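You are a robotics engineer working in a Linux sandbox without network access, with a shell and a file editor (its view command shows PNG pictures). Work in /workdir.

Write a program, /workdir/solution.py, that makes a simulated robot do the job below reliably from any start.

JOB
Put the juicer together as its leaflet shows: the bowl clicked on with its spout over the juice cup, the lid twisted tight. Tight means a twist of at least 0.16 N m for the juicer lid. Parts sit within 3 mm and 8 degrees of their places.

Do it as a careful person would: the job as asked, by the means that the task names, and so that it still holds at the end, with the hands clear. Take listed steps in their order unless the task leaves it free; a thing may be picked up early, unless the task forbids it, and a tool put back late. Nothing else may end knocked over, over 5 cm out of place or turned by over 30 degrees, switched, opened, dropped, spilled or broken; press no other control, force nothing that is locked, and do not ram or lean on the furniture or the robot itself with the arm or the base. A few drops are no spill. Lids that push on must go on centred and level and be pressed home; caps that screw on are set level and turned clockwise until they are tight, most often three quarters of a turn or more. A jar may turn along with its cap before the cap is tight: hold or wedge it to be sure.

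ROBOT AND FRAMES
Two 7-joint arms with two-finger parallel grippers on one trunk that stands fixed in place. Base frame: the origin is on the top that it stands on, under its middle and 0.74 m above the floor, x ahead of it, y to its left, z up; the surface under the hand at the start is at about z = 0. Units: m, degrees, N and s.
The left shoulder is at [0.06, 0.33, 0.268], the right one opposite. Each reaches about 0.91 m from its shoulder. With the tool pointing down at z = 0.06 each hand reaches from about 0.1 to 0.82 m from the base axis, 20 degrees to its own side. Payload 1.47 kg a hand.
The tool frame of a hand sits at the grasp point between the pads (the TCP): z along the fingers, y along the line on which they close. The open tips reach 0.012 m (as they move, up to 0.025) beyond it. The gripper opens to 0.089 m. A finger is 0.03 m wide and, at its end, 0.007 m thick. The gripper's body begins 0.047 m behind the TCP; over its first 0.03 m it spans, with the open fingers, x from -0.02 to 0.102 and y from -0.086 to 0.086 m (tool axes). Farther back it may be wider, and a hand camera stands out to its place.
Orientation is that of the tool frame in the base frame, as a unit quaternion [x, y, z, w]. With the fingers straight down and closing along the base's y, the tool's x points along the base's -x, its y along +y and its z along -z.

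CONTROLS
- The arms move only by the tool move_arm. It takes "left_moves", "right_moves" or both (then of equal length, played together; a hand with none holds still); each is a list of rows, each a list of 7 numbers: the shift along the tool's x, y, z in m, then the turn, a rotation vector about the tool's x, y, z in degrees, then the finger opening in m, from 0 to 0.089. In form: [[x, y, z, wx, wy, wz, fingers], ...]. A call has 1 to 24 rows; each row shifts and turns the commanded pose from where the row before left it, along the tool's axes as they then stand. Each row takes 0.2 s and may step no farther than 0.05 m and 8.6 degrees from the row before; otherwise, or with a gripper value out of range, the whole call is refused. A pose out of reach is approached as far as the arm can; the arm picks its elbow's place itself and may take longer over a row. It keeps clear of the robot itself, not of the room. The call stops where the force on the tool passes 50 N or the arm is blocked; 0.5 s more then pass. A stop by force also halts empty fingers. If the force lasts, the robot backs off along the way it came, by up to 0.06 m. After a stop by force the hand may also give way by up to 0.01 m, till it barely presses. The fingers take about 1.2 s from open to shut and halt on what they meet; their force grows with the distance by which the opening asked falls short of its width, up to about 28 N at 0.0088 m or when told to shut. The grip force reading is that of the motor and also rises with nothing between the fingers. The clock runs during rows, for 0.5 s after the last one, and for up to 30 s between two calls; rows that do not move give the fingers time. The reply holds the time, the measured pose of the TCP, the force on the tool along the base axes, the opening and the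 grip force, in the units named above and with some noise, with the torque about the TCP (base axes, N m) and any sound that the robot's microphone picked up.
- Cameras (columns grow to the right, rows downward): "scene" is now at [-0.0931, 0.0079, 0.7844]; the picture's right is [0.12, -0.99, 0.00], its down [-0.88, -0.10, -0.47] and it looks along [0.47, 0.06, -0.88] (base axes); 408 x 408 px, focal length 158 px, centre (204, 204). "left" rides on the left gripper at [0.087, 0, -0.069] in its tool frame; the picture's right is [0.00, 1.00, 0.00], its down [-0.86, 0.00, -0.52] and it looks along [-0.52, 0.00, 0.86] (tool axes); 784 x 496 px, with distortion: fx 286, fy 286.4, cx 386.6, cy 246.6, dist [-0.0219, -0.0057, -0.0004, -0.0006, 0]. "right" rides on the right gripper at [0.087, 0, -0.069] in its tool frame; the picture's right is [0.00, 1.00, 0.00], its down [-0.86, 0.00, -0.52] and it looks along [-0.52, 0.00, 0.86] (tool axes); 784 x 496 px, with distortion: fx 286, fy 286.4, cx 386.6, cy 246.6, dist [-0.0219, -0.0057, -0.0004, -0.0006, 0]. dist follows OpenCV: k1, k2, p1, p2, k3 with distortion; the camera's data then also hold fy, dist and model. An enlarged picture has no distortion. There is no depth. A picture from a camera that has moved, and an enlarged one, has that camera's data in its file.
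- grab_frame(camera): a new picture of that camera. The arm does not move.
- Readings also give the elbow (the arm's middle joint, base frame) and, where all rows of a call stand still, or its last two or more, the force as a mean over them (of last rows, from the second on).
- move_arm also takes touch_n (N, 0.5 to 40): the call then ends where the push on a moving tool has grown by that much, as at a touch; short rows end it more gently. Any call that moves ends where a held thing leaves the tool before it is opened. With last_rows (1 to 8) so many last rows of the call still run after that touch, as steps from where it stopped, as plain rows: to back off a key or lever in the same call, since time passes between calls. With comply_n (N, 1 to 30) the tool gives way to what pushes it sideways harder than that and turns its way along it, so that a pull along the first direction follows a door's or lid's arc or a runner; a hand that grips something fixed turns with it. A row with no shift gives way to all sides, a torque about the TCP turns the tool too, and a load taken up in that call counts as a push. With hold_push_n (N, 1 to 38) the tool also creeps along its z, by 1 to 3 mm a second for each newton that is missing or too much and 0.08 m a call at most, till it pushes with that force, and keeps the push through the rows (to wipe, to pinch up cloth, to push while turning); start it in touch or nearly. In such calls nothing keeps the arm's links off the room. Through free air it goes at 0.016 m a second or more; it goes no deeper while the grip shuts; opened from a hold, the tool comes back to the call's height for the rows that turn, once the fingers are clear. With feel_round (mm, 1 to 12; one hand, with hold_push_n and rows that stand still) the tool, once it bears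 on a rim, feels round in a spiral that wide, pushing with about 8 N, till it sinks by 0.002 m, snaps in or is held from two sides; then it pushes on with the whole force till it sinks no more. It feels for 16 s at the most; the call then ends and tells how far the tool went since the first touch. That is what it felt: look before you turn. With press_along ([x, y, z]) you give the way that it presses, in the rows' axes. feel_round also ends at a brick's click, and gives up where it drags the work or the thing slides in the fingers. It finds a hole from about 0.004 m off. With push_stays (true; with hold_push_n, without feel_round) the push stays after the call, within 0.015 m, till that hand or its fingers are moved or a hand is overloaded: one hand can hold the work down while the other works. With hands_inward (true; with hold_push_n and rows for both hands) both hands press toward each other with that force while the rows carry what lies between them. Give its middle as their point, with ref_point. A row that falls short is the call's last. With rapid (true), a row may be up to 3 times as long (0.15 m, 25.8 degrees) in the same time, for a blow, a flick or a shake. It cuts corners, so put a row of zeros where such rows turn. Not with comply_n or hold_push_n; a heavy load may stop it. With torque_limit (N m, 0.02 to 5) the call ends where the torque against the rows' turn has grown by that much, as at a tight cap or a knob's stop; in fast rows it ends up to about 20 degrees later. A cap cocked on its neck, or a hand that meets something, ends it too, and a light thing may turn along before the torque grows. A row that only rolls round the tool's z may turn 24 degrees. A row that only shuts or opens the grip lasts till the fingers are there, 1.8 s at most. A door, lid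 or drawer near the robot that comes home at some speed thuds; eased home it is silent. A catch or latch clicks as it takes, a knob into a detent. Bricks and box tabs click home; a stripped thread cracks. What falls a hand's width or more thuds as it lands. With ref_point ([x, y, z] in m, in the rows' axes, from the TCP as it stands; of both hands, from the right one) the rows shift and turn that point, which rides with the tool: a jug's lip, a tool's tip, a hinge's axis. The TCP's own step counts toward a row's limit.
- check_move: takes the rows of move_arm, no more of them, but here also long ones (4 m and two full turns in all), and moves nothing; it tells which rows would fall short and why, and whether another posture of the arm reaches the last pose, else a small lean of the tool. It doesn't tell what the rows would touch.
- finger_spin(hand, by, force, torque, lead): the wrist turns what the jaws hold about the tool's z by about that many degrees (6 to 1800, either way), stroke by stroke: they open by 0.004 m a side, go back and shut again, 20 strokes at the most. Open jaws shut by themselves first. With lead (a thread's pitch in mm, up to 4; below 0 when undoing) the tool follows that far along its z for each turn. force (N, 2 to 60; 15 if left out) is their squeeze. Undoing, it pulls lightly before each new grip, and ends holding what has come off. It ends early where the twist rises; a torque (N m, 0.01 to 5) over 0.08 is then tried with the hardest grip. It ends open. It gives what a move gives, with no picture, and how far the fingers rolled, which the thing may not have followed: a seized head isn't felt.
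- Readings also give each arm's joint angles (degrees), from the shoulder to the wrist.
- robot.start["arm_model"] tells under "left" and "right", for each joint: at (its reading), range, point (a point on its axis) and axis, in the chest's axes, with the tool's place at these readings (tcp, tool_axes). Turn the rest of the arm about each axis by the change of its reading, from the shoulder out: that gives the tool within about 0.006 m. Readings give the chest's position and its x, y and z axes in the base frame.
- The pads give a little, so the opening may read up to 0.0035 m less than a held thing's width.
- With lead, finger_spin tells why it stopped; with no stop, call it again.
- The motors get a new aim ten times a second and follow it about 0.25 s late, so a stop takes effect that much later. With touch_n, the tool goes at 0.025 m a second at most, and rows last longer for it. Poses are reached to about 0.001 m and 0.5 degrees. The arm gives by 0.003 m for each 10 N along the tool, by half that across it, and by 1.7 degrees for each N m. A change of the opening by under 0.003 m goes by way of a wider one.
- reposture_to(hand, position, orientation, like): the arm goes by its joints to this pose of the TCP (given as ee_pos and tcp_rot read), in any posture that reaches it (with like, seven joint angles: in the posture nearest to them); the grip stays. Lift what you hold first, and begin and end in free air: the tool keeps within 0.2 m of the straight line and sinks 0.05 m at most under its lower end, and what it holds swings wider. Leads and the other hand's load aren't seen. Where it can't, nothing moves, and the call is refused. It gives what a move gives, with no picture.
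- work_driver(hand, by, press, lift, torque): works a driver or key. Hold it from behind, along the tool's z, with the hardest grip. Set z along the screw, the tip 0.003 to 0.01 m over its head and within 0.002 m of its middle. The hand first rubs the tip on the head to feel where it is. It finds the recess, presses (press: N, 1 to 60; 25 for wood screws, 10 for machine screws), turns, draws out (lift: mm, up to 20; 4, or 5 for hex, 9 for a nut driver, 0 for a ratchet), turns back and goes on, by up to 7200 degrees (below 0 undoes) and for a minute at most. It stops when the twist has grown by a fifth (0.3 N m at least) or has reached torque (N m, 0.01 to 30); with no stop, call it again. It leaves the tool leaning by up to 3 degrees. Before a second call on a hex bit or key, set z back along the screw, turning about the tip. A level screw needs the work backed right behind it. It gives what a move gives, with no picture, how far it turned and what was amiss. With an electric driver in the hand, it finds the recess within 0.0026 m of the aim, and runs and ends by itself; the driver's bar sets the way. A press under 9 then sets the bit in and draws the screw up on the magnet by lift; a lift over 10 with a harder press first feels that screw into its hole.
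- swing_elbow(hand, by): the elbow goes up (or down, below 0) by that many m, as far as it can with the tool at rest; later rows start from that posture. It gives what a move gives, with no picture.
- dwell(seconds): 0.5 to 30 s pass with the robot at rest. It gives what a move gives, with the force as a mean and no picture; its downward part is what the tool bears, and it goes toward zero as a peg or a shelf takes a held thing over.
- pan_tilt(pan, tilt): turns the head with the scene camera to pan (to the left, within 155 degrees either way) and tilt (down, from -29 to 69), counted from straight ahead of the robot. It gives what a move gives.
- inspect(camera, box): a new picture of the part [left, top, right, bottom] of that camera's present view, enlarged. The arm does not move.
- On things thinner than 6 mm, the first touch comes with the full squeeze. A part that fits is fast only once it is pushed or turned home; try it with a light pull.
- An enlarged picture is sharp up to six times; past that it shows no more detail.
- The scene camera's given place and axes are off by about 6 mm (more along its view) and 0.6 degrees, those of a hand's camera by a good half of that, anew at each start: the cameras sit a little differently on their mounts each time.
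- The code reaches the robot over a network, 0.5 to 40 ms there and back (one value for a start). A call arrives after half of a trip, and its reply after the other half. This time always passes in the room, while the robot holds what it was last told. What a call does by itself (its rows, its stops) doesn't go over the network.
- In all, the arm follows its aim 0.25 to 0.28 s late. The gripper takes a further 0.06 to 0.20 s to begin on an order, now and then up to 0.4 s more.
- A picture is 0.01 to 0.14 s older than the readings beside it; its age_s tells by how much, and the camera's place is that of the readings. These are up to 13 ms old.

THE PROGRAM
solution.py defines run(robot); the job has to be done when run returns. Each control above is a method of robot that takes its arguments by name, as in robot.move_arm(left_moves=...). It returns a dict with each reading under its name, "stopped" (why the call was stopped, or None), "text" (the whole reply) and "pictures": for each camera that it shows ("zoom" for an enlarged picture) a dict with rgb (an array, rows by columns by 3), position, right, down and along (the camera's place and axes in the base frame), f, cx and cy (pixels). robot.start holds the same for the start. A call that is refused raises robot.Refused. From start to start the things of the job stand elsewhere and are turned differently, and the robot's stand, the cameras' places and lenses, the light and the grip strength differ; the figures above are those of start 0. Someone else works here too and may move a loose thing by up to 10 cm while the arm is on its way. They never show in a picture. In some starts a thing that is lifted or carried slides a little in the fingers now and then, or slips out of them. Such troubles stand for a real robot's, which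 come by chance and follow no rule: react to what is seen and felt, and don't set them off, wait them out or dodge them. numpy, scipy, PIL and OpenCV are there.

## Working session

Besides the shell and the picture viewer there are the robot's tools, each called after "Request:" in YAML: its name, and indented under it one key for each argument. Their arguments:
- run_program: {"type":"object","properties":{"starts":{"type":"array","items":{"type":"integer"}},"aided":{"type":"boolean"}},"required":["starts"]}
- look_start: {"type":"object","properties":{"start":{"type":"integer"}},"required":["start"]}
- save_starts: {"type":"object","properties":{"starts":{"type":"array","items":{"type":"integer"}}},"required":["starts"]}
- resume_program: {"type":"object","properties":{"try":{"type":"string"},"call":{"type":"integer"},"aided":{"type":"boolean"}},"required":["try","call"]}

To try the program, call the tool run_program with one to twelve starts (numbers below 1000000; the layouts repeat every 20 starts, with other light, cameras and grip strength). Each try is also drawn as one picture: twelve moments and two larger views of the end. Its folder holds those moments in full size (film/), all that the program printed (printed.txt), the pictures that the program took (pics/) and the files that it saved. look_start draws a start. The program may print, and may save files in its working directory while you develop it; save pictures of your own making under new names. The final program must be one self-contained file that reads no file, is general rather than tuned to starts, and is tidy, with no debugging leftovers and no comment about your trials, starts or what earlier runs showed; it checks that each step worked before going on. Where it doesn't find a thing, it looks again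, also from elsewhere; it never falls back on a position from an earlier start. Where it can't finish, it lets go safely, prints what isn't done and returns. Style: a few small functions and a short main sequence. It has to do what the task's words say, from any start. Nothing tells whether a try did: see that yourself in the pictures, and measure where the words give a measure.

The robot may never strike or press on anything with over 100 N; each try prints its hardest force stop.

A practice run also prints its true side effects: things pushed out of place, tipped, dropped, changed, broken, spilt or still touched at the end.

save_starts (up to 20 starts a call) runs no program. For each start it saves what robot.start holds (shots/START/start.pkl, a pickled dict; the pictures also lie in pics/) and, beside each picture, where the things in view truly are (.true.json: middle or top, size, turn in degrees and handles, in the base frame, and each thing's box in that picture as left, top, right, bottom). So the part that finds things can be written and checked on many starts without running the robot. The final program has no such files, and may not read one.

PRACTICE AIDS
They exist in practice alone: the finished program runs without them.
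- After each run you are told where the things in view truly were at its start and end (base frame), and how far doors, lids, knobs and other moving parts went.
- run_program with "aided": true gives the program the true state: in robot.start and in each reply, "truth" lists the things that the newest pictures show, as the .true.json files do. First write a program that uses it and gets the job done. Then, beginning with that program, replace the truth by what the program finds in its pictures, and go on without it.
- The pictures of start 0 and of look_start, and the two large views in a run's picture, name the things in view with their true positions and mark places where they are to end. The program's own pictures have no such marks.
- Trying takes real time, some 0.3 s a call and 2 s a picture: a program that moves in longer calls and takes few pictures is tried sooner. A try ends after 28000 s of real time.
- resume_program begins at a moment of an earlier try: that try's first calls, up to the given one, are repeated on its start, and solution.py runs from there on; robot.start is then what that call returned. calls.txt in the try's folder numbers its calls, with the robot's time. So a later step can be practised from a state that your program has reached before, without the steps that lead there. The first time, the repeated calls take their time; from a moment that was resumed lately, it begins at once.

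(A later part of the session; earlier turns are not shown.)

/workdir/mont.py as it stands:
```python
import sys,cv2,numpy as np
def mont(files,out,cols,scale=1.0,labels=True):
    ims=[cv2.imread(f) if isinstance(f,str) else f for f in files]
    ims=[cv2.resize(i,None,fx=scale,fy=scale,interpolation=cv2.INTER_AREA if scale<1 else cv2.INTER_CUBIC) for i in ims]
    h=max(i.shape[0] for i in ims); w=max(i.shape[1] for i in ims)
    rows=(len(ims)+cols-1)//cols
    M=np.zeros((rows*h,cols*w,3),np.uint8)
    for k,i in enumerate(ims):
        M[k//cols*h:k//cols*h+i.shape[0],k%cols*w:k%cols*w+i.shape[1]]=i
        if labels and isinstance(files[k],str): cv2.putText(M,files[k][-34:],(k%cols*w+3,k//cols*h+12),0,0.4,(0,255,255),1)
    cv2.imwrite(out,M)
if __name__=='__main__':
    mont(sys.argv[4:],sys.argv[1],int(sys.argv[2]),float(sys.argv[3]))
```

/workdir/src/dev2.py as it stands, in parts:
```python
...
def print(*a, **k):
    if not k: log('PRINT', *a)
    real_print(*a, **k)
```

```bash
cd /workdir && cat src/f_job.py src/z_main.py
```

```text
# ---------------------------------------------------------------- where everything is

LOOKOUTS = [(0.43, 0.38, 8), (0.30, 0.2, 8), (0.33, 0.5, -10)]      # x, distance from the middle, lean in degrees
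HOVER = 0.03                                                        # how far over the juicer's opening a part is brought


class Scene:
    """Keeps track of the things with the cameras."""

    def __init__(self, robot):
        self.robot, self.sounds = robot, []
        self.arms = [Arm(robot, side, self.sounds) for side in SHOULDERS]
        self.things, self.mounted, self.recognised, self.flat_spots = {}, [], [], []
        self.sides, self.tight, self.uncalibrated = (0.0, 0.0), False, []

    @property
    def clicked(self):
        """Whether the bowl has been heard to snap on, and not to pop off since."""
        heard = " ".join(self.sounds)
        return heard.rfind("snap") > heard.rfind("pop")

    def room(self, *without):
        return Room({name: pose for name, pose in self.things.items() if name not in without}, self.sides)

    def seat(self, name):
        return self.things[BASE] @ pose_of(*STEPS[name].seat)

    @property
    def guide(self):
        """The uppermost part that shows where the juicer's axis is."""
        return next((name for name in (LID, BOWL) if name in self.mounted), BASE)

    def place(self, name, pose):
        """Notes where a thing is; the juicer goes with its guide."""
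        if name == self.guide:
            heading = yaw_of(self.things[BASE] if name == LID else pose)
            self.things[BASE] = pose_of(*(pose @ pose_of(z=SHAPES[name].height))[:2, 3]) @ spin(heading)
            self.things.update({part: self.seat(part) for part in self.mounted})
        else:
            self.things[name] = pose
        for _, y, radius, _ in posts(name, pose):
            self.sides = min(self.sides[0], y - radius - 0.04), max(self.sides[1], y + radius + 0.04)

    def park(self, arm, lookout=LOOKOUTS[0]):
        x, aside, angle = lookout
        goal = pose_of(x, 0.08 + aside * np.sign(arm.shoulder[1]), CRUISE_HEIGHT) @ spin(np.pi) @ DOWN @ lean(angle * DEG)
        if gap(arm.pose, goal) > 0.02:
            arm.travel(goal, self.room())

    def make_way(self, arm):
        self.park(next(other for other in self.arms if other is not arm))

    def overview(self, lookout):
        """Pictures of the table from the head and from both hands, which stay at the lookout."""
        for arm in self.arms:
            self.park(arm)
        half = min(203, int(0.7 * self.robot.start["pictures"]["scene"]["f"]))
        views = [View(self.robot.inspect(camera="scene", box=[204 - half] * 2 + [204 + half] * 2)["pictures"]["zoom"])]
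        for arm in self.arms:
            views[0].cover(arm.shoulder + grid(*[[-0.06, 0.06]] * 2, [-0.26, 0.3]))
            with suppress(Mishap):
                self.park(arm, lookout)
            views.append(arm.picture([110, 0, 674, 357]))
        self.recognised = []
        return views

    def candidates(self, name, views, reach):
        """Poses and scores for a thing where it was (reach 0), within reach of there, or anywhere (reach None)."""
        known = self.things.get(name)
        if known is None and reach is not None:
            return []
        if name == LEAFLET:
            return [find_leaflet(views) if known is None else (known, 1.0)]
        if reach == 0:
            return [search_around(name, views, known, COARSE)]
        area = TABLE if reach is None else (known[:2, 3], (reach, reach))
        if name == self.guide:
            return [search(SHAPES[name], views, strewn(pose_of(z=STEPS[name].seat[2] if name in STEPS else 0), *area, 40000), FLAT)]
        return search_table(name, views, area, COARSE)

    def examine(self, name, pose, settled):
        """A candidate's pose and score by enlarged pictures from both hands; other stances are tried unless it is settled."""
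        views = [arm.look(apply(pose, hull(name)), 0.025) for arm in self.arms]
        for view, part in product(views, self.recognised):
            view.cover(apply(self.things[part], hull(part)), 0.005)
        finds = [search_around(name, views, pose, FINE)]
        if not settled:
            finds = search_table(name, views, (pivot(pose, SHAPES[name].height / 2)[:2, 3], (0.02, 0.02)), FINE)
        return max(finds, key=lambda find: find[1])

    def recognise(self, name, views, reach, least):
        """Notes where a thing is if it shows well enough, and hides it from the search for the others."""
        for pose, value in self.candidates(name, views, reach):
            if name != LEAFLET and value > 0.2 and (reach != 0 or value < SURE_SCORE):
                pose, value = self.examine(name, pose, reach == 0 or name == self.guide)
            if value > (0.3 if name == LEAFLET else least):
                break
        else:
            return False
        if reach != 0 or gap(pose, self.things[name]) > 0.008:
            self.place(name, pose)
            if name == BASE:
                self.uncalibrated = list(self.arms)
        parts = [BASE, *self.mounted] if name == self.guide else [name]
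        self.recognised += parts
        for view, part in product(views, parts):
            view.cover(apply(self.things[part], hull(part)), 0.005)
        return True

    def survey(self, needed):
        """Finds the things anew, looking from other places too while a needed one is missing; gives the missing ones."""
        wanted = [self.guide if name == BASE else name for name in SEARCH_ORDER if name not in self.mounted]
        missing = set(needed)
        for least, lookout in product((FAIR_SCORE, LEAST_SCORE), LOOKOUTS):
            views, unseen = self.overview(lookout), wanted
            for reach in (0, 0.17, None):
                unseen = [name for name in unseen if not self.recognise(name, views, reach, least)]
            missing &= set(unseen)
            if not missing:
                break
        for arm in self.arms:
            self.park(arm)
        return missing

    def sight(self, arm, name):
        """Measures a loose thing from close by; gives the view and the pose."""
        known = self.things[name]
        shape = crown(name) if known[2, 3] > 0.09 else SHAPES[name]
        view = arm.look(apply(known, hull(name)), 0.02)
        pose, share = measure(name, shape, view, known, ASKEW)
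        if name == BOWL:
            pose, share = measure(name, shape, view, headed(view, pose, np.pi), ASKEW)
        if tilt_of(pose) < 6 * DEG:
            level, level_share = fit(shape, view, raised(upright(pose), pose[2, 3]), STANDING)
            if level_share > share - 0.1:
                pose = level
        if share < LEAST_SHARE:
            raise Mishap(f"the {name} is not where it was")
        return view, right_way_round(shape, view, pose) if name in (CUP, CAGE) else pose

    def calibrate(self, arm):
        """Looks at the base from four sides, to learn where it is and how the hand's camera sits."""
        self.make_way(arm)
        out = self.things[BASE][:2, 3] - arm.shoulder[:2]
        sightings = []
        for wrist, height, aside in ((-100, 0.29, 0.07), (-35, 0.21, -0.04), (35, 0.29, -0.08), (100, 0.21, 0.04)):
            goals = (pose_of(*(arm.shoulder[:2] + np.outer(np.linspace(1, 0.7, 16), out)).T, height)
                     @ spin(np.arctan2(out[1], out[0]) + np.pi + wrist * DEG) @ DOWN @ pose_of(y=aside))
            with suppress(Mishap):
                arm.travel(goals[arm.reaches(goals).argmax()], self.room())
            sightings.append(self.sight(arm, BASE))
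        mount, pose, share = calibrate(*zip(*sightings))
        if share < 0.55:
            raise Mishap("the views of the base do not agree")
        arm.mount = mount
        self.place(BASE, pose)

    def get_bearings(self):
        for arm in self.arms:
            arm.move(raised(arm.pose, 0.4 - arm.pose[2, 3]))
        self.robot.pan_tilt(pan=8, tilt=55)
        missing = self.survey(SHAPES)
        if missing:
            raise Trouble(f"the {' and the '.join(missing)} cannot be found")
        self.flat_spots = [self.things[name][:2, 3] for name in STEPS]

    def measure_base(self):
        """Calibrates both hands on the base, where it has been found anew."""
        for _ in range(10):
            if not self.uncalibrated:
                return
            try:
                self.calibrate(self.uncalibrated[0])
                del self.uncalibrated[0]
            except Mishap:
                self.survey([BASE])
        raise Trouble("the base cannot be measured")

    def see_load(self, arm):
        """Measures how the part sits in the fingers."""
        name, expected = arm.load, arm.load_pose
        view = arm.look(apply(expected, hull(name)), 0.02)
        pads = arm.pose @ pose_of(z=tip_reach(arm.site.width) - 0.008)
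        pose, share = measure(name, SHAPES[name], view, expected, PINCHED if arm.site.wall else GRIPPED, pads)
        if share < 0.4:
            raise Mishap(f"the {name} cannot be made out in the fingers")
        arm.grip = inv(pose) @ arm.pose

    def see_juicer(self, view):
        """Measures the juicer's axis in a view; tells whether it showed."""
        name, known = self.guide, self.things[self.guide]
        pose, share = measure(name, SHAPES[name], view, known, GUIDING)
        if share > 0.4:
            self.place(name, aligned(pose, known))
        return share > 0.4

    def size_up(self, arm, hover):
        """Measures the juicer from beside it, where the load does not hide it, with the hand turned as it will be."""
        guide, load = self.things[self.guide], hover @ inv(arm.grip)
        over = pose_of(*(guide - load)[:2, 3], max(0.0, SHAPES[BASE].height + HOVER - load[2, 3])) @ hover
        goals = pose_of(*apply(spin(yaw_of(hover @ DOWN)), grid([0.045], [-0.1, 0.1], [0])).T) @ over
        merits = merit(arm, goals, arm.points, self.room(arm.load), 0.0) - 0.1 * gap(goals, guide)
        arm.travel(goals[merits.argmax()], self.room(arm.load))
        view = arm.look(apply(guide, hull(self.guide)), 0.015)
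        view.cover(apply(arm.load_pose, hull(arm.load)), 0.003)
        if not self.see_juicer(view):
            raise Mishap("the juicer is not where it was")

    def see_on_juicer(self, arm, name, anew):
        """Looks for a part in or on the juicer, from where the hand is or anew from right above; gives its pose, or None."""
        shape, seat = crown(name), self.seat(name)
        above = raised(seat, SHAPES[name].height + 0.07) @ TURNS @ DOWN
        if anew or gap(arm.pose, above[0]) > 0.06 or arm.pose[2, 3] < above[0, 2, 3] - 0.04:
            arm.travel(above[merit(arm, above, arm.points, self.room(), 0.0).argmax()], self.room())
        view = arm.look(apply(seat, hull(name)), 0.025)
        if name not in (CUP, BOWL, LID):
            self.see_juicer(view)
            seat = self.seat(name)
        pose, share = measure(name, shape, view, seat, SEATED, pivot(seat, shape.height))
        if share < (0.76 if name == PUSHER else LEAST_SHARE) or tint_score(shape, [view], pose[None], True)[0] < 0.25:
            return None
        if name == SIEVE and pose[2, 3] < seat[2, 3] + 0.012:
            return None if cage_is_empty(view, seat) else leaning_sieve(view, seat)
        return pose


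# ---------------------------------------------------------------- choosing grips and places

PRESSED = BOWL, LID, PUSHER


def grips(site):
    """Tool poses, in the part's frame, that put the pads on this site."""
    for angle in {sign * degrees * DEG for degrees in site.leans for sign in (1, -1)}:
        corner, inset = (0.015 * np.sin(2 * angle), 0) if site.wall else (0, 0.01 * abs(np.sin(angle)))
        for side in {site.wall, -site.wall}:
            yield pose_of(0, side, site.z) @ DOWN @ lean(angle) @ pose_of(corner, 0, inset - tip_reach(site.width))


def merit(arm, tools, points, room, headroom):
    """How good tool poses are: within reach, with these points clear of things, upright, and far from the wrist's stop."""
    merits = np.full(len(tools), -1.0)
    usable = arm.reaches(tools) & arm.reaches(raised(tools, headroom)) & arm.reaches(backed(tools, 0.06))
    if usable.any():
        tools = tools[usable]
        merits[usable] = (np.minimum(room.clearance(np.hstack([apply(tools, points), arm.forearm(tools)])), 0.03)
                          - 0.004 * (arm.wrist(tools) / WRIST_RANGE) ** 2 - 0.02 * gap(tools, pose_of(*arm.shoulder))
                          - 0.012 * np.arccos(np.minimum(1, -tools[:, 2, 2])))
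    return merits


def best_seat(scene, arm, name, site, grip):
    """The merit of putting a part in with this grip, and its pose at the lowest point."""
    step = STEPS[name]
    poses = raised(scene.seat(name), step.rest - step.seat[2]) @ (TURNS[:1] if name == BOWL else TURNS)
    room = scene.room(name, *([] if name == BOWL else scene.mounted))
    merits = merit(arm, poses @ grip, hand_points(site.opening), room, step.top + HOVER - step.rest)
    if name == LID:
        merits += 0.01 * arm.wrist(poses @ grip)
    usable = site is step.sites[0] and grip[2, 2] < -np.cos(22 * DEG)
    return merits.max() if usable else -1.0, poses[merits.argmax()]


def free_spots(scene, name):
    """Level places for a part: on the bare table before the leaflet, or where a part has stood."""
    bare = apply(scene.things[LEAFLET], grid(np.arange(-0.36, -0.14, 0.035), span(0.14, 0.035), [0]))[:, :2]
    spots = np.vstack([bare[bare[:, 0] > 0.17], scene.flat_spots])
    space = scene.room(name).beside(np.c_[spots, 0 * spots[:, 0]]).min(1) - np.hypot(*hull(name).T[:2]).max()
    return spots[space > min(0.025, space.max() - 0.005)]


def best_spot(scene, arm, name, site, grip, tilt):
    """The merit of setting a part down with this grip and this tilt of its axis, and its pose there."""
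    rolls = resting(name, tilt)
    stance = rolls[(rolls @ grip)[:, 2, 2].argmin()]
    poses = (pose_of(*free_spots(scene, name).T)[:, None] @ TURNS[::2] @ stance).reshape(-1, 4, 4)
    merits = merit(arm, poses @ grip, hand_points(site.opening), scene.room(name), 0.05) - 0.03 * gap(poses, scene.seat(name))
    return merits.max(), poses[merits.argmax()]


def table_tilts(name):
    """The tilts at which a part may be let go on the table: upright, so that it rights itself, or lying."""
    shape = SHAPES[name]
    return 0.0, 0.35 * np.arctan2(min(ring[0] for ring in shape.rings if ring[0] > 0.015), shape.height / 2), shape.lying


def options(scene, name, failed):
    """For each arm and way to hold a part as it lies, the best grip: (merit, arm, site, grip)."""
    room = scene.room(name)
    for arm in scene.arms:
        for site in STEPS[name].sites:
            for grip in grips(site):
                tools = scene.things[name] @ TURNS @ grip
                merits = merit(arm, tools, hand_points(site.opening), room, 0.05)
                for tool in failed:
                    merits -= 0.02 * (abs(tools - tool).max((1, 2)) < 0.3)
                if name == BOWL:
                    pinch = (TURNS @ grip)[:, :2, 3]
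                    merits[pinch[:, 0] > 0.6 * np.linalg.norm(pinch, axis=1)] = -1.0
                every = name == BOWL and site is STEPS[name].sites[0]
                for index in range(len(TURNS)) if every else [merits.argmax()]:
                    if merits[index] > -0.035:
                        yield merits[index], arm, site, TURNS[index] @ grip


def plan(scene, name, failed):
    """The arm, site and grip that bring a part furthest: into the juicer, else upright, else onto its side."""
    picks = list(options(scene, name, failed))
    for tilt in (None, *table_tilts(name)):
        plans = []
        for pick, *choice in picks:
            put, pose = best_seat(scene, choice[0], name, *choice[1:]) if tilt is None else best_spot(scene, choice[0], name, *choice[1:], tilt)
            if put > -0.035:
                plans.append((min(pick, put) + 0.2 * (pick + put), choice, pose))
        for _, (arm, site, grip), pose in sorted(plans, key=lambda one: -one[0])[:12]:
            scene.make_way(arm)
            if arm.confirms(backed(scene.things[name] @ grip, 0.07), scene.things[name] @ grip, raised(pose, 0.03) @ grip):
                return arm, site, grip
    raise Trouble(f"no hand can take the {name} where it lies")


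# ---------------------------------------------------------------- handling the parts

def pick(scene, arm, name, site, grip):
    """Takes hold of a part, after a close look at it."""
    arm.opening, arm.site = site.opening, site
    known = scene.things[name]
    arm.travel(backed(known @ grip, 0.07), scene.room())
    _, pose = scene.sight(arm, name)
    scene.place(name, pose)
    goal = pose @ grip
    if abs(pose - known)[:3].max() > 0.35 or merit(arm, goal[None], arm.points, scene.room(name), 0.05)[0] < -0.04:
        raise Mishap(f"the {name} lies otherwise than it seemed")
    if any(arm.move(backed(goal, back), step=0.008, touch_n=5) for back in (0.07, 0.035, 0)):
        raise Mishap(f"the fingers met something at the {name}")
    arm.fingers(0.0)
    if not arm.holds():
        raise Mishap(f"the fingers missed the {name}")
    arm.load, arm.grip = name, grip


def put_down(scene, arm):
    """Lowers the held part onto the table, upright if the grip allows it."""
    name = arm.load
    for tilt in table_tilts(name):
        value, pose = best_spot(scene, arm, name, arm.site, arm.grip, tilt)
        if value > -0.04:
            break
    else:
        raise Trouble(f"there is no place to set the {name} down")
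    arm.travel(raised(pose, 0.03) @ arm.grip, scene.room(name))
    with suppress(Mishap):
        scene.see_load(arm)
    arm.move(raised(pose, 0.02) @ arm.grip)
    arm.move(raised(pose, -0.008) @ arm.grip, step=0.003, touch_n=3)


def rest_load(scene, arm):
    """Sees to it that whatever the hand holds rests on something."""
    for _ in range(3):
        with suppress(Mishap):
            if arm.load and not is_seated(scene, arm.load, arm.load_pose):
                put_down(scene, arm)
            return


def lower(scene, arm):
    """Carries the held part over its seat and feels it in; tells whether it got all the way down."""
    name, step = arm.load, STEPS[arm.load]
    turn = pose_of(turn=turn_of(inv(scene.seat(name)) @ best_seat(scene, arm, name, arm.site, arm.grip)[1]))

    def aim(height, aside=(0, 0)):
        return pose_of(*aside, height - step.seat[2]) @ scene.seat(name) @ turn @ arm.grip

    scene.size_up(arm, aim(step.top + HOVER))
    arm.travel(aim(step.top + HOVER), scene.room(name))
    for height in (step.top + 0.008, step.gate + 0.005):
        scene.see_load(arm)
        if best_seat(scene, arm, name, arm.site, arm.grip)[0] < -0.04:
            raise Mishap(f"the {name} has swung in the fingers")
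        if arm.move(aim(max(arm.load_pose[2, 3], step.top + 0.008)), aim(height), step=0.006, touch_n=4):
            return False
    through = max(step.gate - 0.007, step.rest + 0.002)
    for aside in RANDOM.normal(size=(4, 2)) * [[0], [0], [0.0007], [0.0007]]:
        if not arm.move(aim(through, aside), step=0.0015, touch_n=2.5) or arm.load_pose[2, 3] < through + 0.003:
            break
        arm.move(aim(step.gate + 0.004, aside))
        if name == LID and not scene.clicked:       # the bowl came up with it, so it is on the thread
            return True
    else:
        return False
    if name != LID:
        arm.move(aim(step.rest + 0.002 if name in PRESSED else step.seat[2] - 0.008, aside), step=0.003, touch_n=4)
    return arm.load_pose[2, 3] < step.rest + 0.006


def click(scene, arm):
    """Bears down on the held part until the bowl is heard to snap on, easing it up and aside for each new push."""
    middle = arm.pose
    for turn in range(8):
        if turn and not scene.clicked:
            arm.move(pose_of(*0.0004 * turn * np.array([np.cos(2.4 * turn), np.sin(2.4 * turn)]), 0.009) @ middle, step=0.002)
            arm.press(4)
        if not scene.clicked:
            arm.press(10)
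    return scene.clicked


def tighten(scene, arm):
    """Turns the lid clockwise, with a fresh grip where the wrist runs out, until the twist tells that it is tight."""
    turned, twists = 0, [0.0]
    while twists[-1] < 0.3 and min(twists[-6:]) < 0.19:
        if turned > 270:
            arm.move(raised(arm.pose, 0.015), step=0.003, touch_n=2.5)
            raise Mishap("the lid does not get tight")
        if arm.wrist(arm.pose) < -WRIST_RANGE:
            arm.load = None
            arm.fingers(arm.site.opening)
            arm.move(*arm.load_pose @ TURNS[1:13] @ arm.grip)
            arm.fingers(0.0)
            arm.load = LID
        if not click(scene, arm) and turned > 20:
            raise Mishap("the bowl does not click")
        stroke = 12 if twists[-1] < 0.1 else 4
        arm.press(10, arm.load_pose @ spin(-stroke * DEG) @ arm.grip)
        turned += stroke
        twists.append(arm.read("wrist_torque")[2])
    scene.tight = True


def is_seated(scene, name, pose):
    """Whether a part is in its place; a bowl or lid that lies level and low is, even if the juicer has shifted a little."""
    middle = pose_of(z=SHAPES[name].height / 2)
    error = inv(scene.seat(name) @ middle) @ pose @ middle
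    return (np.hypot(*error[:2, 3]) < {CUP: 0.0025, BOWL: 0.008, LID: 0.012}.get(name, 0.003) and abs(error[2, 3]) < 0.007
            and tilt_of(error) < 4.5 * DEG and (name != BOWL or abs(yaw_of(error)) < 5 * DEG))


def deliver(scene, arm):
    """Puts the held part into the juicer."""
    name = arm.load
    if name == BOWL or not is_seated(scene, name, arm.load_pose):
        arm.move(raised(arm.pose, 0.02), step=0.02)
        if best_seat(scene, arm, name, arm.site, arm.grip)[0] < -0.04:
            raise Mishap(f"the {name} needs another grip")
        if not any(lower(scene, arm) for _ in range(4)):
            raise Mishap(f"the {name} does not go in")
    if name in PRESSED:
        arm.press(4)
        click(scene, arm)
    if name == LID:
        tighten(scene, arm)


def nudge(scene, arm, name, pose):
    """Helps a basket that hangs askew in the bowl into place with the shut fingers."""
    heading = np.arctan2(pose[1, 2], pose[0, 2])
    frame = pose_of(*scene.seat(name)[:3, 3]) @ spin(heading)
    if name == SIEVE and pose[2, 3] < frame[2, 3] + 0.012:
        way = frame @ pose_of(np.array([0, 0, 0.017, 0]), 0, np.array([0.1, 0.038, 0.038, 0.038]))
    else:
        rim = apply(inv(frame) @ pose_of(*pose[:3, 3]) @ spin(heading) @ lean(tilt_of(pose)), np.array([[-0.044, 0, 0.076]]))[0]
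        way = frame @ pose_of(rim[0], 0, np.array([rim[2] + 0.02, 0.076]))
    way = min((way @ spin(turn) @ DOWN @ pose_of(z=-tip_reach(0)) for turn in (0, np.pi)), key=lambda way: abs(arm.wrist(way[0])))
    arm.opening = 0.0
    arm.travel(way[0], scene.room())
    for goal in way[1:]:
        arm.move(goal, step=0.005, touch_n=4)
    arm.opening = arm.site.opening
    arm.move(way[0])


def check(scene, arm, name):
    """Looks at a part that was let go over the juicer; gives its pose there, or None."""
    for _ in range(4):
        pose = scene.see_on_juicer(arm, name, False)
        if pose is None:
            pose = scene.see_on_juicer(arm, name, True)
        if pose is None or name not in (CAGE, SIEVE) or is_seated(scene, name, pose) or tilt_of(pose) > 25 * DEG:
            break
        nudge(scene, arm, name, pose)
    return pose


def attempt(scene, name, failed):
    """Tries once to take a part and put it in, and notes where it was left; gives the arm, with its hand free."""
    arm, site, grip = plan(scene, name, failed)
    failed.append(scene.things[name] @ grip)
    try:
        pick(scene, arm, name, site, grip)
        failed.clear()
        deliver(scene, arm)
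    except Mishap as mishap:
        print(f"{mishap}; trying again")
        rest_load(scene, arm)
    if not failed:
        scene.place(name, arm.load_pose if arm.load else upright(arm.load_pose))
    arm.let_go()
    return arm


def mount(scene, name):
    """Brings one part into its place, wherever it stands or falls on the way."""
    failed = []
    for _ in range(12):
        scene.measure_base()
        arm = attempt(scene, name, failed)
        pose = check(scene, arm, name) if gap(scene.things[name], scene.seat(name)) < 0.05 else None
        if pose is None:
            if not scene.survey([name]):
                continue
            pose = check(scene, arm, name)
        if pose is None:
            raise Trouble(f"the {name} cannot be found")
        if is_seated(scene, name, pose) and (scene.clicked or name not in PRESSED) and (scene.tight or name != LID):
            scene.mounted.append(name)
            scene.place(name, pose if name == scene.guide else scene.seat(name))
            return
        scene.things[name] = pose
    raise Trouble(f"the {name} could not be put in")


def withdraw(scene):
    """Sets down whatever is still held and takes both hands clear."""
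    for arm in scene.arms:
        with suppress(Mishap, Trouble):
            if arm.load:
                rest_load(scene, arm)
                arm.let_go()
            scene.park(arm)


def run(robot):
    scene = Scene(robot)
    try:
        scene.get_bearings()
        for name in STEPS:
            mount(scene, name)
            print(f"the {name} is in place")
    except (Trouble, Mishap, robot.Refused) as trouble:
        print(f"Not done: {', '.join(name for name in STEPS if name not in scene.mounted)}, as {trouble}")
    withdraw(scene)
```

```bash
cd /workdir && cat src/dev.py src/dev2.py; cat ed.py lib.sh dev.sh lg.sh sm.sh ov.py data.py
```

```text
# ================= dev
import pickle, sys, time, traceback
np.set_printoptions(precision=4, suppress=True, linewidth=200)
LOG = []; META = []; TRUTH = {}
def log(*a):
    with open('log.txt', 'a') as f: print(*a, file=f)
def tpose(t):
    a = np.radians(t['yaw']); off = {BOWL: [-0.0185, 0.0235], BASE: [0, 0.0365]}.get(t['name'], [0, 0])
    return pose_of(*t['centre'][:2], t['foot_top_z'][0]) @ spin(a) @ pose_of(*off)
def fmt(T):
    return '(%.1f %.1f %.1f y%.0f t%.1f)' % (*T[:3, 3] * 1000, yaw_of(T) / DEG, tilt_of(T) / DEG)
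def ftr(n):
    t = TRUTH.get(n)
    return 'T(%.1f %.1f %.0f y%.0f t%s)' % (*tpose(t)[:3, 3] * 1000, t['yaw'], t['tilt']) if t else 'T?'
def stack():
    return [f.name for f in traceback.extract_stack() if f.filename == __file__ or 'solution' in f.filename]
class Proxy:
    def __init__(s, r):
        s.r = r; s.start = r.start; s.Refused = r.Refused; s.n = 0; s.last = r.start; s.upd(r.start)
    def upd(s, r):
        for t in r.get('truth') or []:
            if 'yaw' in t:
                o = TRUTH.get(t['name'])
                if o and t['name'] != CTX.get('load') and np.linalg.norm(np.subtract(o['centre'], t['centre'])) > .004 and t['name'] not in CTX.get('mounted', []): log('  MOVED', t['name'], o['centre'], t['centre'], t['tilt'])
                TRUTH[t['name']] = t
    def __getattr__(s, name):
        def call(**k):
            r = getattr(s.r, name)(**k); s.n += 1; s.upd(r)
            st = '>'.join(x for x in stack() if x not in ('run', 'call', 'stack', 'move', 'mount', '<lambda>', 'real_run', 'wrapped', '<genexpr>', 'deliver', 'attempt', 'get_bearings', 'send'))
            if name in ('move_arm', 'swing_elbow', 'reposture_to'):
                s.last = r
                h = k.get('hand') or ('left' if 'left_moves' in k else 'right')
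                T = pose_of(*r[h + '_ee_pos'], Rotation.from_quat(r[h + '_tcp_rot']).as_rotvec())
                J = r[h + '_joint angles']
                log(s.n, '%.0fs' % r['time_s'], h[0], st, fmt(T @ DOWN), 'F', r[h + '_force'], 'Tz', r[h + '_wrist_torque'][2], 'w%.1f' % (r[h + '_grip_width'] * 1000),
                    'J', *np.round(J).astype(int), 'Ez%.2f' % r[h + '_elbow'][2], ('STOP ' + r['stopped'][14:110]) if r['stopped'] else '', ('HEARD %s' % r['heard']) if r.get('heard') else '')
            elif name == 'inspect':
                h = k['camera']; m = dict(n=s.n, stack=st, cam=h, box=k['box'], truth=dict(TRUTH), pic={a: b for a, b in r['pictures']['zoom'].items() if a != 'rgb'}, **CTX)
                if h != 'scene': m.update(tcp=s.last[h + '_ee_pos'], rot=s.last[h + '_tcp_rot'], w=s.last[h + '_grip_width'])
                META.append(m); pickle.dump(META, open('meta.pkl', 'wb'))
                if r.get('heard'): log(s.n, 'HEARD', r['heard'])
            return r
        return call
CTX = {}
real_run = run
def run(robot):
    try:
        p = Proxy(robot); real_run(p); p.grab_frame(camera='scene'); p.grab_frame(camera='left'); p.grab_frame(camera='right')
        if BASE in TRUTH:
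            B = tpose(TRUTH[BASE]); o = []
            for n in STEPS:
                t = TRUTH[n]; d = (tpose(t)[:3, 3] - (B @ pose_of(*STEPS[n].seat))[:3, 3]) * 1000
                o.append('%s %.1f/%.0f t%d%s' % (n[-4:], np.hypot(*d[:2]), d[2], t['tilt'], ' dy%.0f' % (wrap((t['yaw'] - TRUTH[BASE]['yaw']) * DEG) / DEG) if n == BOWL else ''))
            log('END', *o)
    except Exception: log(traceback.format_exc()); print(traceback.format_exc()[-600:])
def wrapm(cls, name, after):
    real = getattr(cls, name) if cls else globals()[name]
    def wrapped(*a, **k):
        t = time.process_time(); SH.clear()
        try: r = real(*a, **k)
        except (Mishap, Trouble) as e:
            log('  FAIL', name, e, SH); raise
        after(r, *a); 
        if time.process_time() - t > 8: log('  SLOW', name, '%.0fs' % (time.process_time() - t))
        return r
    wrapped.__name__ = name
    if cls: setattr(cls, name, wrapped)
    else: globals()[name] = wrapped
SH = []
real_fit = fit
def fit(*a, **k):
    r = real_fit(*a, **k); SH.append(round(float(r[1]), 2)); return r
def err(n, T):
    t = TRUTH.get(n)
    if not t: return 'T?'
    if n == LEAFLET: return 'd %.0f' % (1000 * np.linalg.norm(T[:2, 3] - t['centre'][:2]))
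    if n in (BASE, BOWL): d = T[:3, 3] - tpose(t)[:3, 3]
    else: d = (T @ pose_of(z=SHAPES[n].height / 2))[:3, 3] - t['centre']
    return 'd(%.1f %.1f %.1f)%s%s Tt%s' % (*d * 1000, ' dy%.1f' % (wrap(yaw_of(T) - t['yaw'] * DEG) / DEG) if n in (BASE, BOWL) else '', ' !!' if np.linalg.norm(d) > .003 else '', t['tilt'])
def ctx(name, get):
    real = getattr(Scene, name)
    def wrapped(s, arm, *a):
        n = get(s, arm, *a); CTX.update(name=n, mount=arm.mount.copy(), things=dict(s.things), mounted=list(s.mounted), grip=arm.grip, site=arm.site and vars(arm.site))
        return real(s, arm, *a)
    setattr(Scene, name, wrapped)
ctx('size_up', lambda s, arm, h: s.guide); ctx('sight', lambda s, arm, n: n); ctx('see_load', lambda s, arm, *a: arm.load); ctx('see_on_juicer', lambda s, arm, n, a: n)
real_cand = Scene.candidates
def candidates(s, n, v, reach):
    for r in real_cand(s, n, v, reach):
        if not (reach == 0 and r[1] > SURE_SCORE): log('  FIND', n, reach, '%.2f' % r[1], fmt(r[0]), err(n, r[0]))
        CTX.update(name=n, mounts=[a.mount.copy() for a in s.arms], things=dict(s.things), recognised=list(s.recognised), cand=r[0])
        yield r
Scene.candidates = candidates
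wrapm(Scene, 'examine', lambda r, s, n, p, st: log('    EXAM', n, '%.2f' % r[1], fmt(r[0]), err(n, r[0])))
wrapm(Scene, 'sight', lambda r, s, arm, n: log('  SIGHT', n, fmt(r[1]), err(n, r[1]), SH[:7]))
wrapm(Scene, 'calibrate', lambda r, s, arm: log('  CAL', arm.side, (arm.mount * [1e3, 1e3, 1e3, 57, 57, 57]).round(2), err(BASE, s.things[BASE])))
wrapm(Scene, 'see_load', lambda r, s, arm, *o: log('  LOAD', arm.load, fmt(arm.load_pose), err(arm.load, arm.load_pose), SH, 'slid %.1f' % (1000 * gap(arm.load_pose, arm.pose @ inv(CTX['grip'])))))
wrapm(Scene, 'see_juicer', lambda r, s, v: log('  JUICER', r, err(BASE, s.things[BASE]), SH))
wrapm(Scene, 'see_on_juicer', lambda r, s, arm, n, a: log('  ON', n, r is not None and (fmt(inv(s.seat(n)) @ r), err(n, r), bool(is_seated(s, n, r))), SH))
wrapm(None, 'plan', lambda r, s, n, f: CTX.update(load=n) or log('PLAN', n, r[0].side, STEPS[n].sites.index(r[1]), fmt(s.things[n]), 'lean %.0f' % (tilt_of(r[2] @ DOWN) / DEG)))
real_print = print
def print(*a, **k):
    if not k: log('PRINT', *a)
    real_print(*a, **k)
D='src/d_find.py'; A='src/e_arm.py'; J='src/f_job.py'; B='src/b_parts.py'; C='src/c_vision.py'; G='src/a_geom.py'; Z='src/z_main.py'
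def sub(path, old, new, count=1):
    s=open(path).read()
    assert s.count(old)>=1,(path,old)
    open(path,'w').write(s.replace(old,new,count))
def between(path, start, end, new):
    s=open(path).read(); i=s.index(start); j=s.index(end,i) if end else len(s)
    open(path,'w').write(s[:i]+new+s[j:])
cat src/a_geom.py src/b_parts.py src/c_vision.py src/d_find.py src/e_arm.py src/f_job.py src/z_main.py > core.py
bash lib.sh; cat core.py src/dev.py src/dev2.py > solution.py
sed -E 's/ J [-0-9 ]+Ez[0-9.]+//; s/STOP +[0-9]* \((left|right) hand\): the force on the tool changed.* (HEARD.*)/TOUCH \2/; s/STOP +[0-9]* \((left|right) hand\): the force on the tool changed.*/TOUCH/; s/juicer |juicing |wiper |juice //g' $1/log.txt | cut -c1-${W:-190}
for d in "$@"; do echo "== $d"; W=${W:-150} bash lg.sh $d | grep -E "PRINT|FAIL|MOVED|HEARD pop|HEARD thud|STOP|END|Error|SLOW|(LOAD|ON|CAL|JUICER).*!!|JUICER False|FIND.*t[0-9][0-9]|FIND.* 0\.17 |PLAN.* [12] \(|ON .*False" | grep -vE "is in place|held thing le" | head -${N:-30}; done
"""ov.py RUN n1,n2,.. [cols] [scale]: overlay of the true pose"""
from data import *
from mont import mont
import sys
run=sys.argv[1]; ns=[int(x) for x in sys.argv[2].split(',')]
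out=[]
for m in load(run):
    if m['n'] in ns:
        v=view(m,m.get('mount',np.zeros(6))); n=m.get('name')
        img=cv2.imread(m['file'])
        if len(sys.argv)<=5 and n in m['truth'] and m['truth'][n]['tilt']<2: draw(v,SHAPES[n],tpose(m['truth'][n]),img)
        cv2.putText(img,'%d %s'%(m['n'],n),(3,14),0,.5,(0,255,255)); out.append(img)
mont(out,'v/a.png',int(sys.argv[3]) if len(sys.argv)>3 else 2,float(sys.argv[4]) if len(sys.argv)>4 else 1)
import pickle,cv2,glob,numpy as np
def load(run):
    M=pickle.load(open(f'{run}/meta.pkl','rb'))
    files=sorted(glob.glob(f'{run}/pics/*_zoom.png'))
    assert len(files)==len(M),(run,len(files),len(M))
    for m,f in zip(M,files): m['file']=f
    return M
def pic(m):
    return dict(m['pic'],rgb=cv2.imread(m['file'])[...,::-1])
from core import *
np.set_printoptions(precision=4,suppress=True,linewidth=200)
def tpose(t):
    a = np.radians(t['yaw']); off = {BOWL: [-0.0185, 0.0235], BASE: [0, 0.0365]}.get(t['name'], [0, 0])
    return pose_of(*t['centre'][:2], t['foot_top_z'][0]) @ spin(a) @ pose_of(*off)
def tool(m): return pose_of(*m['tcp'],Rotation.from_quat(m['rot']).as_rotvec())
def view(m,mount=np.zeros(6)):
    v=View(pic(m),mount)
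    if 'tcp' in m:
        for s in(1,-1): v.cover(apply(tool(m),finger_points(m['w'],s)))
    return v
def draw(v,shape,pose,img=None,col=(0,255,255)):
    if img is None:
        img=(v.image**2*255).astype('u1')[...,::-1].copy(); img[v.open==0]=img[v.open==0]//2+[60,0,0]
    E,k=outline(shape,apply(inv(pose),v.eye[None])[0],0.003); E=E[k]
    for u in v.project(apply(pose,E[:,:3])): cv2.circle(img,tuple(np.round(np.clip(u,-999,1999)).astype(int).tolist()),1,col,-1)
    return img
def fmt(T): return '(%.1f %.1f %.1f y%.1f t%.1f)' % (*T[:3, 3] * 1000, yaw_of(T) / DEG, tilt_of(T) / DEG)
```

```bash
cd /workdir && W=200 bash lg.sh runs/033_start50 | head -70
```

```text
1 1s l  (376.2 109.4 400.5 y0 t0.1) F [-0.3, 1.0, 0.1] Tz -0.01 w88.7  
2 2s r  (361.1 -147.6 402.3 y0 t0.2) F [0.4, -0.2, 0.5] Tz 0.02 w88.8  
4 8s l survey>overview>park>travel (426.4 430.7 418.3 y166 t7.5) F [-0.2, 0.0, 1.0] Tz 0.03 w88.7  
5 9s l survey>overview>park>travel (429.3 459.5 420.3 y180 t8.1) F [-0.2, -0.6, 0.1] Tz -0.01 w88.7  
6 15s r survey>overview>park>travel (424.7 -289.0 417.2 y-166 t7.0) F [-0.4, -0.3, 0.0] Tz -0.02 w88.8  
7 16s r survey>overview>park>travel (430.0 -300.8 419.4 y180 t7.9) F [-1.0, 0.1, 0.4] Tz 0.01 w88.8  
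  FIND leaflet None 0.61 (485.1 138.4 0.0 y-0 t0.0) d 10
  FIND base None 0.78 (221.5 30.8 -0.9 y152 t0.0) d(0.6 -5.0 -0.9) dy0.1 !! Tt0
    EXAM base 0.76 (219.7 32.3 -2.7 y153 t0.0) d(-1.1 -3.5 -2.7) dy0.6 !! Tt0
  FIND lid None 0.74 (375.8 455.9 3.5 y119 t0.0) d(2.8 -1.1 -0.5) !! Tt0
    EXAM lid 0.75 (369.0 457.9 2.3 y67 t0.0) d(-4.0 0.9 -1.7) !! Tt0
  FIND cage None 0.61 (357.8 599.4 2.3 y89 t0.0) d(-4.2 3.4 -1.7) !! Tt0
    EXAM cage 0.67 (359.2 598.0 7.6 y88 t0.5) d(-2.5 1.9 3.6) !! Tt0
  FIND cup None 0.69 (225.1 257.2 3.5 y-171 t0.0) d(-4.9 1.2 3.5) !! Tt0
    EXAM cup 0.70 (225.8 254.3 -5.5 y-16 t0.8) d(-4.0 -1.3 -5.5) !! Tt0
  FIND auger None 0.66 (248.7 -142.1 3.2 y21 t0.0) d(-0.3 -2.1 -0.8) Tt0
    EXAM auger 0.77 (246.8 -141.2 1.7 y22 t0.0) d(-2.2 -1.2 -2.3) !! Tt0
  FIND bowl None 0.50 (441.0 -168.7 1.0 y-86 t0.0) d(-2.9 1.0 -3.0) dy2.5 !! Tt0
    EXAM bowl 0.62 (441.7 -170.1 1.1 y-87 t0.0) d(-2.1 -0.4 -2.9) dy0.7 !! Tt0
  FIND sieve None 0.54 (446.2 -308.7 3.7 y-96 t0.0) d(-2.8 0.3 -0.3) Tt0
    EXAM sieve 0.57 (446.0 -308.7 1.4 y46 t0.0) d(-3.0 0.3 -2.6) !! Tt0
  FIND pusher None 0.69 (321.1 313.2 2.1 y-15 t0.0) d(-4.9 0.2 2.1) !! Tt0
    EXAM pusher 0.58 (323.3 306.7 -1.3 y95 t0.0) d(-2.7 -6.3 -1.3) !! Tt0
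27 54s l measure_base>calibrate>travel (198.1 99.1 289.4 y18 t0.4) F [1.0, 0.5, -0.8] Tz -0.01 w88.7  
  SIGHT base (223.7 34.3 2.0 y154 t0.0) d(2.9 -1.4 2.0) dy1.7 !! Tt0 [0.5, 0.56, 0.53, 0.55]
29 57s l measure_base>calibrate>travel (258.5 26.4 209.4 y83 t0.3) F [0.4, -0.4, -0.2] Tz 0.0 w88.7  
  SIGHT base (223.0 35.6 5.0 y154 t0.0) d(2.2 -0.2 5.0) dy2.1 !! Tt0 [0.48, 0.88, 0.7, 0.85]
31 61s l measure_base>calibrate>travel (255.1 103.4 290.5 y153 t0.2) F [0.3, 0.2, 1.0] Tz -0.02 w88.7  
  SIGHT base (220.8 36.9 4.6 y152 t0.0) d(-0.1 1.2 4.6) dy-0.1 !! Tt0 [0.45, 0.93, 0.93, 0.88]
33 64s l measure_base>calibrate>travel (243.8 1.4 210.9 y-142 t0.1) F [-0.1, 0.0, 0.1] Tz 0.0 w88.7  
  SIGHT base (220.6 36.1 4.8 y152 t0.0) d(-0.3 0.3 4.8) dy-0.4 !! Tt0 [0.44, 0.92, 0.92, 0.84]
  CAL left [ 1.39 -1.78  3.78  0.25  0.02 -0.39] d(0.6 -0.4 0.0) dy0.1 Tt0
  SLOW calibrate 12s
35 77s l measure_base>calibrate>make_way>park>travel (428.4 460.4 418.8 y180 t7.9) F [0.7, -0.2, -0.3] Tz 0.01 w88.7  
36 79s r measure_base>calibrate>travel (184.4 -21.2 290.4 y146 t0.1) F [1.0, 0.1, -0.8] Tz -0.01 w88.8  
37 81s r measure_base>calibrate>travel>lift_elbow (184.3 -21.5 291.2 y146 t0.0) F [-0.5, 0.0, -0.8] Tz 0.0 w88.8  
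  SIGHT base (217.7 38.8 -6.2 y152 t0.0) d(-3.1 3.0 -6.2) dy-0.0 !! Tt0 [0.43, 0.9, 0.84, 0.9]
39 84s r measure_base>calibrate>travel (200.7 70.0 209.6 y-149 t0.1) F [-0.4, -1.2, 0.7] Tz -0.03 w88.8  
  SIGHT base (217.6 33.9 -6.2 y152 t0.0) d(-3.3 -1.9 -6.2) dy-0.0 !! Tt0 [0.49, 0.91, 0.92, 0.9]
41 88s r measure_base>calibrate>travel (142.5 19.2 419.4 y-79 t0.2) F [-0.4, 0.1, 0.1] Tz 0.02 w88.8  
42 89s r measure_base>calibrate>travel (141.8 18.0 289.4 y-79 t0.2) F [-0.1, -0.9, 0.3] Tz -0.02 w88.8  
  SIGHT base (221.8 31.6 -6.3 y152 t0.0) d(1.0 -4.2 -6.3) dy-0.1 !! Tt0 [0.42, 0.87, 0.58, 0.85]
44 91s r measure_base>calibrate>travel (141.9 17.0 418.7 y-79 t0.2) F [-0.7, 0.4, 0.1] Tz 0.0 w88.8  
45 94s r measure_base>calibrate>travel (232.2 74.5 210.3 y-14 t0.3) F [-0.2, 0.1, 1.0] Tz 0.02 w88.8  
  SIGHT base (225.6 35.0 -6.6 y152 t0.0) d(4.7 -0.8 -6.6) dy-0.2 !! Tt0 [0.53, 0.78, 0.89, 0.89]
  CAL right [-0.35 -0.12 -7.64  0.09  0.1   0.01] d(0.4 0.4 0.0) dy-0.1 Tt0
  SLOW calibrate 11s
47 109s r plan>make_way>park>travel (429.1 -300.1 419.8 y180 t7.9) F [-0.1, 0.2, -0.5] Tz -0.02 w88.8  
PLAN cup left 0 (225.8 254.3 -5.5 y-16 t0.8) lean 10
49 112s l pick>travel (226.2 241.6 145.0 y84 t9.2) F [-0.1, -1.4, 0.1] Tz -0.01 w78.0  
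50 113s l pick>travel (225.0 241.3 127.6 y84 t9.1) F [-0.5, -0.2, -0.3] Tz 0.01 w78.0  
  SIGHT cup (229.5 255.8 -0.4 y-16 t0.0) d(-0.5 -0.2 -0.4) Tt0 [0.28, 0.93, 0.93, 0.94, 0.86]
52 114s l pick (228.1 240.3 132.8 y85 t10.0) F [-0.3, 0.2, -0.1] Tz 0.02 w78.0  
53 116s l pick (228.7 246.1 98.2 y84 t10.0) F [0.1, 0.2, 0.2] Tz 0.03 w78.0  
54 118s l pick (229.2 251.1 62.7 y84 t10.0) F [0.7, -0.2, -0.3] Tz 0.02 w78.0  
55 120s l pick>fingers (229.2 251.1 62.8 y84 t10.0) F [-0.4, 0.3, 0.3] Tz 0.01 w53.4  
56 120s l  (228.7 251.5 83.6 y84 t10.0) F [0.2, -0.3, -0.2] Tz -0.02 w53.4  
57 121s l lower>size_up>travel (228.8 251.8 94.0 y84 t10.0) F [0.1, -0.6, -0.5] Tz -0.01 w53.4  
58 127s l lower>size_up>travel (273.9 -58.7 223.8 y-128 t10.0) F [0.8, -0.1, -0.8] Tz 0.0 w53.4  
  JUICER True d(0.4 -0.6 0.0) dy-0.1 Tt0 [0.93, 0.93, 0.91]
60 132s l lower>travel (268.8 125.8 107.3 y-128 t10.1) F [-0.5, 0.0, -0.8] Tz 0.0 w53.4  
  LOAD cup (266.1 122.2 44.3 y132 t0.3) d(0.0 0.4 0.3) Tt0 [0.78, 0.91, 0.92] slid 1.4
62 133s l lower (271.2 126.4 83.0 y-128 t9.7) F [-0.2, -0.5, -0.7] Tz -0.04 w53.4  
  LOAD cup (268.5 123.2 19.8 y132 t0.3) d(0.5 0.1 -0.2) Tt0 [0.86, 0.9, 0.79] slid 0.3
64 134s l lower (270.8 127.3 80.4 y-128 t9.7) F [-0.5, 0.2, -1.0] Tz 0.02 w53.4  
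65 136s l lower (271.1 126.8 75.2 y-128 t9.7) F [0.7, -0.6, -0.2] Tz -0.04 w53.4  
66 137s l lower (271.8 126.3 71.9 y-128 t10.0) F [-0.8, 0.9, 0.0] Tz 0.0 w53.4 TOUCH
67 138s l let_go>fingers (271.8 126.3 71.9 y-128 t10.0) F [0.4, -0.2, 0.7] Tz 0.0 w59.1  
68 139s l let_go>fingers (271.8 126.3 71.8 y-128 t10.0) F [0.6, 0.3, -0.8] Tz 0.02 w68.8  
69 141s l let_go (278.2 134.8 132.4 y-128 t9.9) F [0.3, -0.2, 0.4] Tz 0.02 w68.8  
```

```bash
cd /workdir && W=170 bash lg.sh runs/033_start50 | sed -n 71,135p | grep -v FIND
```

```text
  ON cup ('(-1.1 0.2 -0.0 y0 t0.1)', 'd(0.2 -0.3 -0.0) Tt0', True) [0.93, 0.93, 0.94]
PRINT the cup is in place
71 142s l plan>make_way>park>travel (278.5 135.4 151.9 y-128 t10.0) F [-0.1, -0.2, 0.5] Tz 0.01 w68.8  
72 145s l plan>make_way>park>travel (428.2 460.7 420.3 y-180 t8.0) F [0.1, -0.2, -0.4] Tz 0.0 w68.8  
73 146s l plan>make_way>park>travel>lift_elbow (427.9 460.9 420.7 y-180 t8.1) F [0.0, -1.0, 1.1] Tz 0.02 w68.8  
PLAN bowl right 0 (441.7 -170.1 1.1 y-87 t0.0) lean 0
75 150s r pick>travel (396.9 -198.4 155.6 y-57 t0.3) F [0.7, 0.0, 0.6] Tz 0.02 w30.9  
  SIGHT bowl (445.1 -168.6 3.4 y-87 t0.0) d(1.2 1.1 -0.6) dy0.9 Tt0 [0.43, 0.9, 0.9, 0.9, 0.9, 0.9, 0.9]
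77 152s r pick (401.5 -196.3 157.6 y-57 t0.2) F [-0.4, 0.4, -0.1] Tz -0.01 w30.9  
78 154s r pick (402.2 -195.8 122.1 y-57 t0.3) F [0.0, 0.0, 1.3] Tz 0.02 w30.9  
79 156s r pick (401.6 -195.6 88.6 y-57 t0.3) F [-0.2, 0.6, 0.1] Tz -0.04 w30.9  
80 158s r pick>fingers (401.7 -195.6 88.6 y-57 t0.4) F [-0.8, 0.1, -0.4] Tz -0.02 w4.5  
81 159s r  (402.6 -195.6 110.2 y-57 t0.4) F [-0.4, 0.7, 0.1] Tz 0.0 w7.9  
82 164s r lower>size_up>travel (178.2 -15.1 245.7 y-178 t0.0) F [0.2, 0.2, -0.9] Tz -0.02 w4.8  
  JUICER True d(0.3 0.7 0.0) dy-0.1 Tt0 [0.7, 0.86, 0.76]
84 166s r lower>travel (220.3 87.3 245.6 y-178 t0.1) F [0.2, 0.4, -0.7] Tz 0.0 w4.8  
  LOAD bowl (212.2 47.6 131.9 y152 t8.8) d(-5.1 4.0 7.9) dy0.2 !! Tt8 [0.43, 0.42, 0.69] slid 32.5
86 168s r lower (219.3 89.8 248.0 y-178 t8.8) F [0.4, 0.1, -1.0] Tz 0.02 w3.7  
  LOAD bowl (209.4 50.3 133.6 y144 t9.1) d(-3.7 6.2 10.6) dy-0.1 !! Tt9 [0.35, 0.44, 0.85] slid 19.4
88 170s r lower (217.7 93.1 243.7 y-170 t17.6) F [0.2, 1.3, -0.7] Tz 0.03 w3.1  
89 171s r lower (216.6 92.2 240.0 y-170 t17.9) F [-0.1, 0.2, -0.5] Tz 0.01 w3.1 TOUCH
90 172s r lower (216.9 92.2 243.1 y-170 t17.5) F [0.5, -0.4, -1.2] Tz -0.01 w3.1  
91 173s r lower (216.9 92.6 241.4 y-170 t17.6) F [-0.2, 0.4, -1.0] Tz 0.01 w2.5 TOUCH
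92 174s r lower (216.8 92.8 242.5 y-170 t17.8) F [-0.4, 1.1, -0.9] Tz -0.03 w2.5  
93 175s r lower (216.7 92.9 240.6 y-170 t17.9) F [0.3, -0.7, -0.9] Tz 0.0 w2.5 TOUCH
94 176s r lower (217.9 92.8 242.1 y-170 t17.6) F [-0.8, -0.3, -2.8] Tz 0.03 w2.5  
95 178s r lower (218.1 92.6 239.2 y-170 t17.6) F [0.1, 0.3, -0.4] Tz 0.01 w2.3 TOUCH
96 178s r lower (216.0 91.9 242.9 y-170 t17.6) F [-0.7, 0.5, -1.1] Tz 0.0 w2.7  
97 180s r lower>size_up>travel (189.3 -13.7 268.7 y-170 t17.9) F [0.2, 0.6, -2.1] Tz 0.01 w2.6  
  JUICER True d(0.2 0.6 0.0) dy-0.1 Tt0 [0.86, 0.84, 0.74]
99 183s r lower>travel (216.3 92.4 268.7 y-170 t17.8) F [0.2, 0.3, -2.3] Tz -0.04 w1.3  
PRINT the bowl has left the fingers; trying again
100 184s r let_go>fingers (216.1 92.6 268.8 y-170 t17.8) F [0.0, 0.1, 0.4] Tz 0.01 w11.0  
101 186s r let_go>fingers (216.2 92.6 268.7 y-170 t17.8) F [-0.9, -0.2, 0.2] Tz 0.01 w22.2  
102 187s r let_go (205.1 106.7 325.9 y-170 t17.8) F [0.0, 0.0, 0.9] Tz 0.02 w22.2  
103 190s r survey>overview>park>travel (430.4 -298.8 419.0 y-180 t7.9) F [0.4, 0.5, 0.5] Tz 0.0 w22.2  
    EXAM bowl 0.30 (179.1 168.8 73.3 y124 t90.0) d(-22.8 -56.3 112.3) dy-138.4 !! Tt153
    EXAM bowl 0.30 (178.6 169.5 72.9 y123 t90.0) d(-23.2 -55.5 111.9) dy-139.1 !! Tt153
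    EXAM bowl 0.15 (120.1 68.8 67.1 y71 t100.0) d(-81.7 -156.3 106.1) dy169.4 !! Tt153
    EXAM bowl 0.19 (250.1 150.1 104.1 y115 t100.0) d(48.3 -74.9 143.1) dy-147.0 !! Tt153
    EXAM bowl 0.21 (192.6 183.5 84.6 y118 t100.0) d(-9.3 -41.6 123.6) dy-144.1 !! Tt153
    EXAM bowl 0.36 (493.5 -493.4 72.9 y91 t90.0) d(291.7 -718.4 111.9) dy-171.0 !! Tt153
    EXAM bowl 0.28 (148.7 195.4 52.8 y106 t90.0) d(-53.1 -29.7 91.8) dy-156.4 !! Tt153
    EXAM bowl 0.22 (105.7 71.1 100.1 y74 t90.0) d(-96.2 -153.9 139.1) dy171.9 !! Tt153
124 223s l survey>overview>park>travel (298.1 279.6 419.7 y-180 t8.3) F [-0.4, 0.7, -0.2] Tz -0.02 w68.8  
126 225s r survey>overview>park>travel (299.1 -122.4 419.4 y-180 t8.0) F [0.3, -0.4, -0.2] Tz 0.01 w22.2  
    EXAM bowl 0.42 (143.6 241.6 25.9 y-3 t26.7) d(-58.2 16.5 63.9) dy94.5 !! Tt153
    EXAM bowl 0.27 (223.2 199.2 85.6 y142 t90.0) d(21.4 -25.9 123.6) dy-119.6 !! Tt153
    EXAM bowl 0.26 (208.1 216.4 63.7 y161 t90.0) d(6.2 -8.6 101.7) dy-101.2 !! Tt153
    EXAM bowl 0.34 (145.3 239.4 26.0 y-4 t24.9) d(-56.6 14.3 64.0) dy93.7 !! Tt153
```

```bash
cd /workdir && python ov.py runs/033_start54 85,87 2 1 && cp v/a.png v/a54.png && python ov.py runs/033_start53 89,91 2 1 && cp v/a.png v/a53.png; python - <<'E'
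import cv2,numpy as np
a=cv2.imread('v/a54.png');b=cv2.imread('v/a53.png');print(a.shape,b.shape);cv2.imwrite('v/a.png',np.vstack([a,b]))
E
```

```text
(501, 1568, 3) (501, 1568, 3)
```

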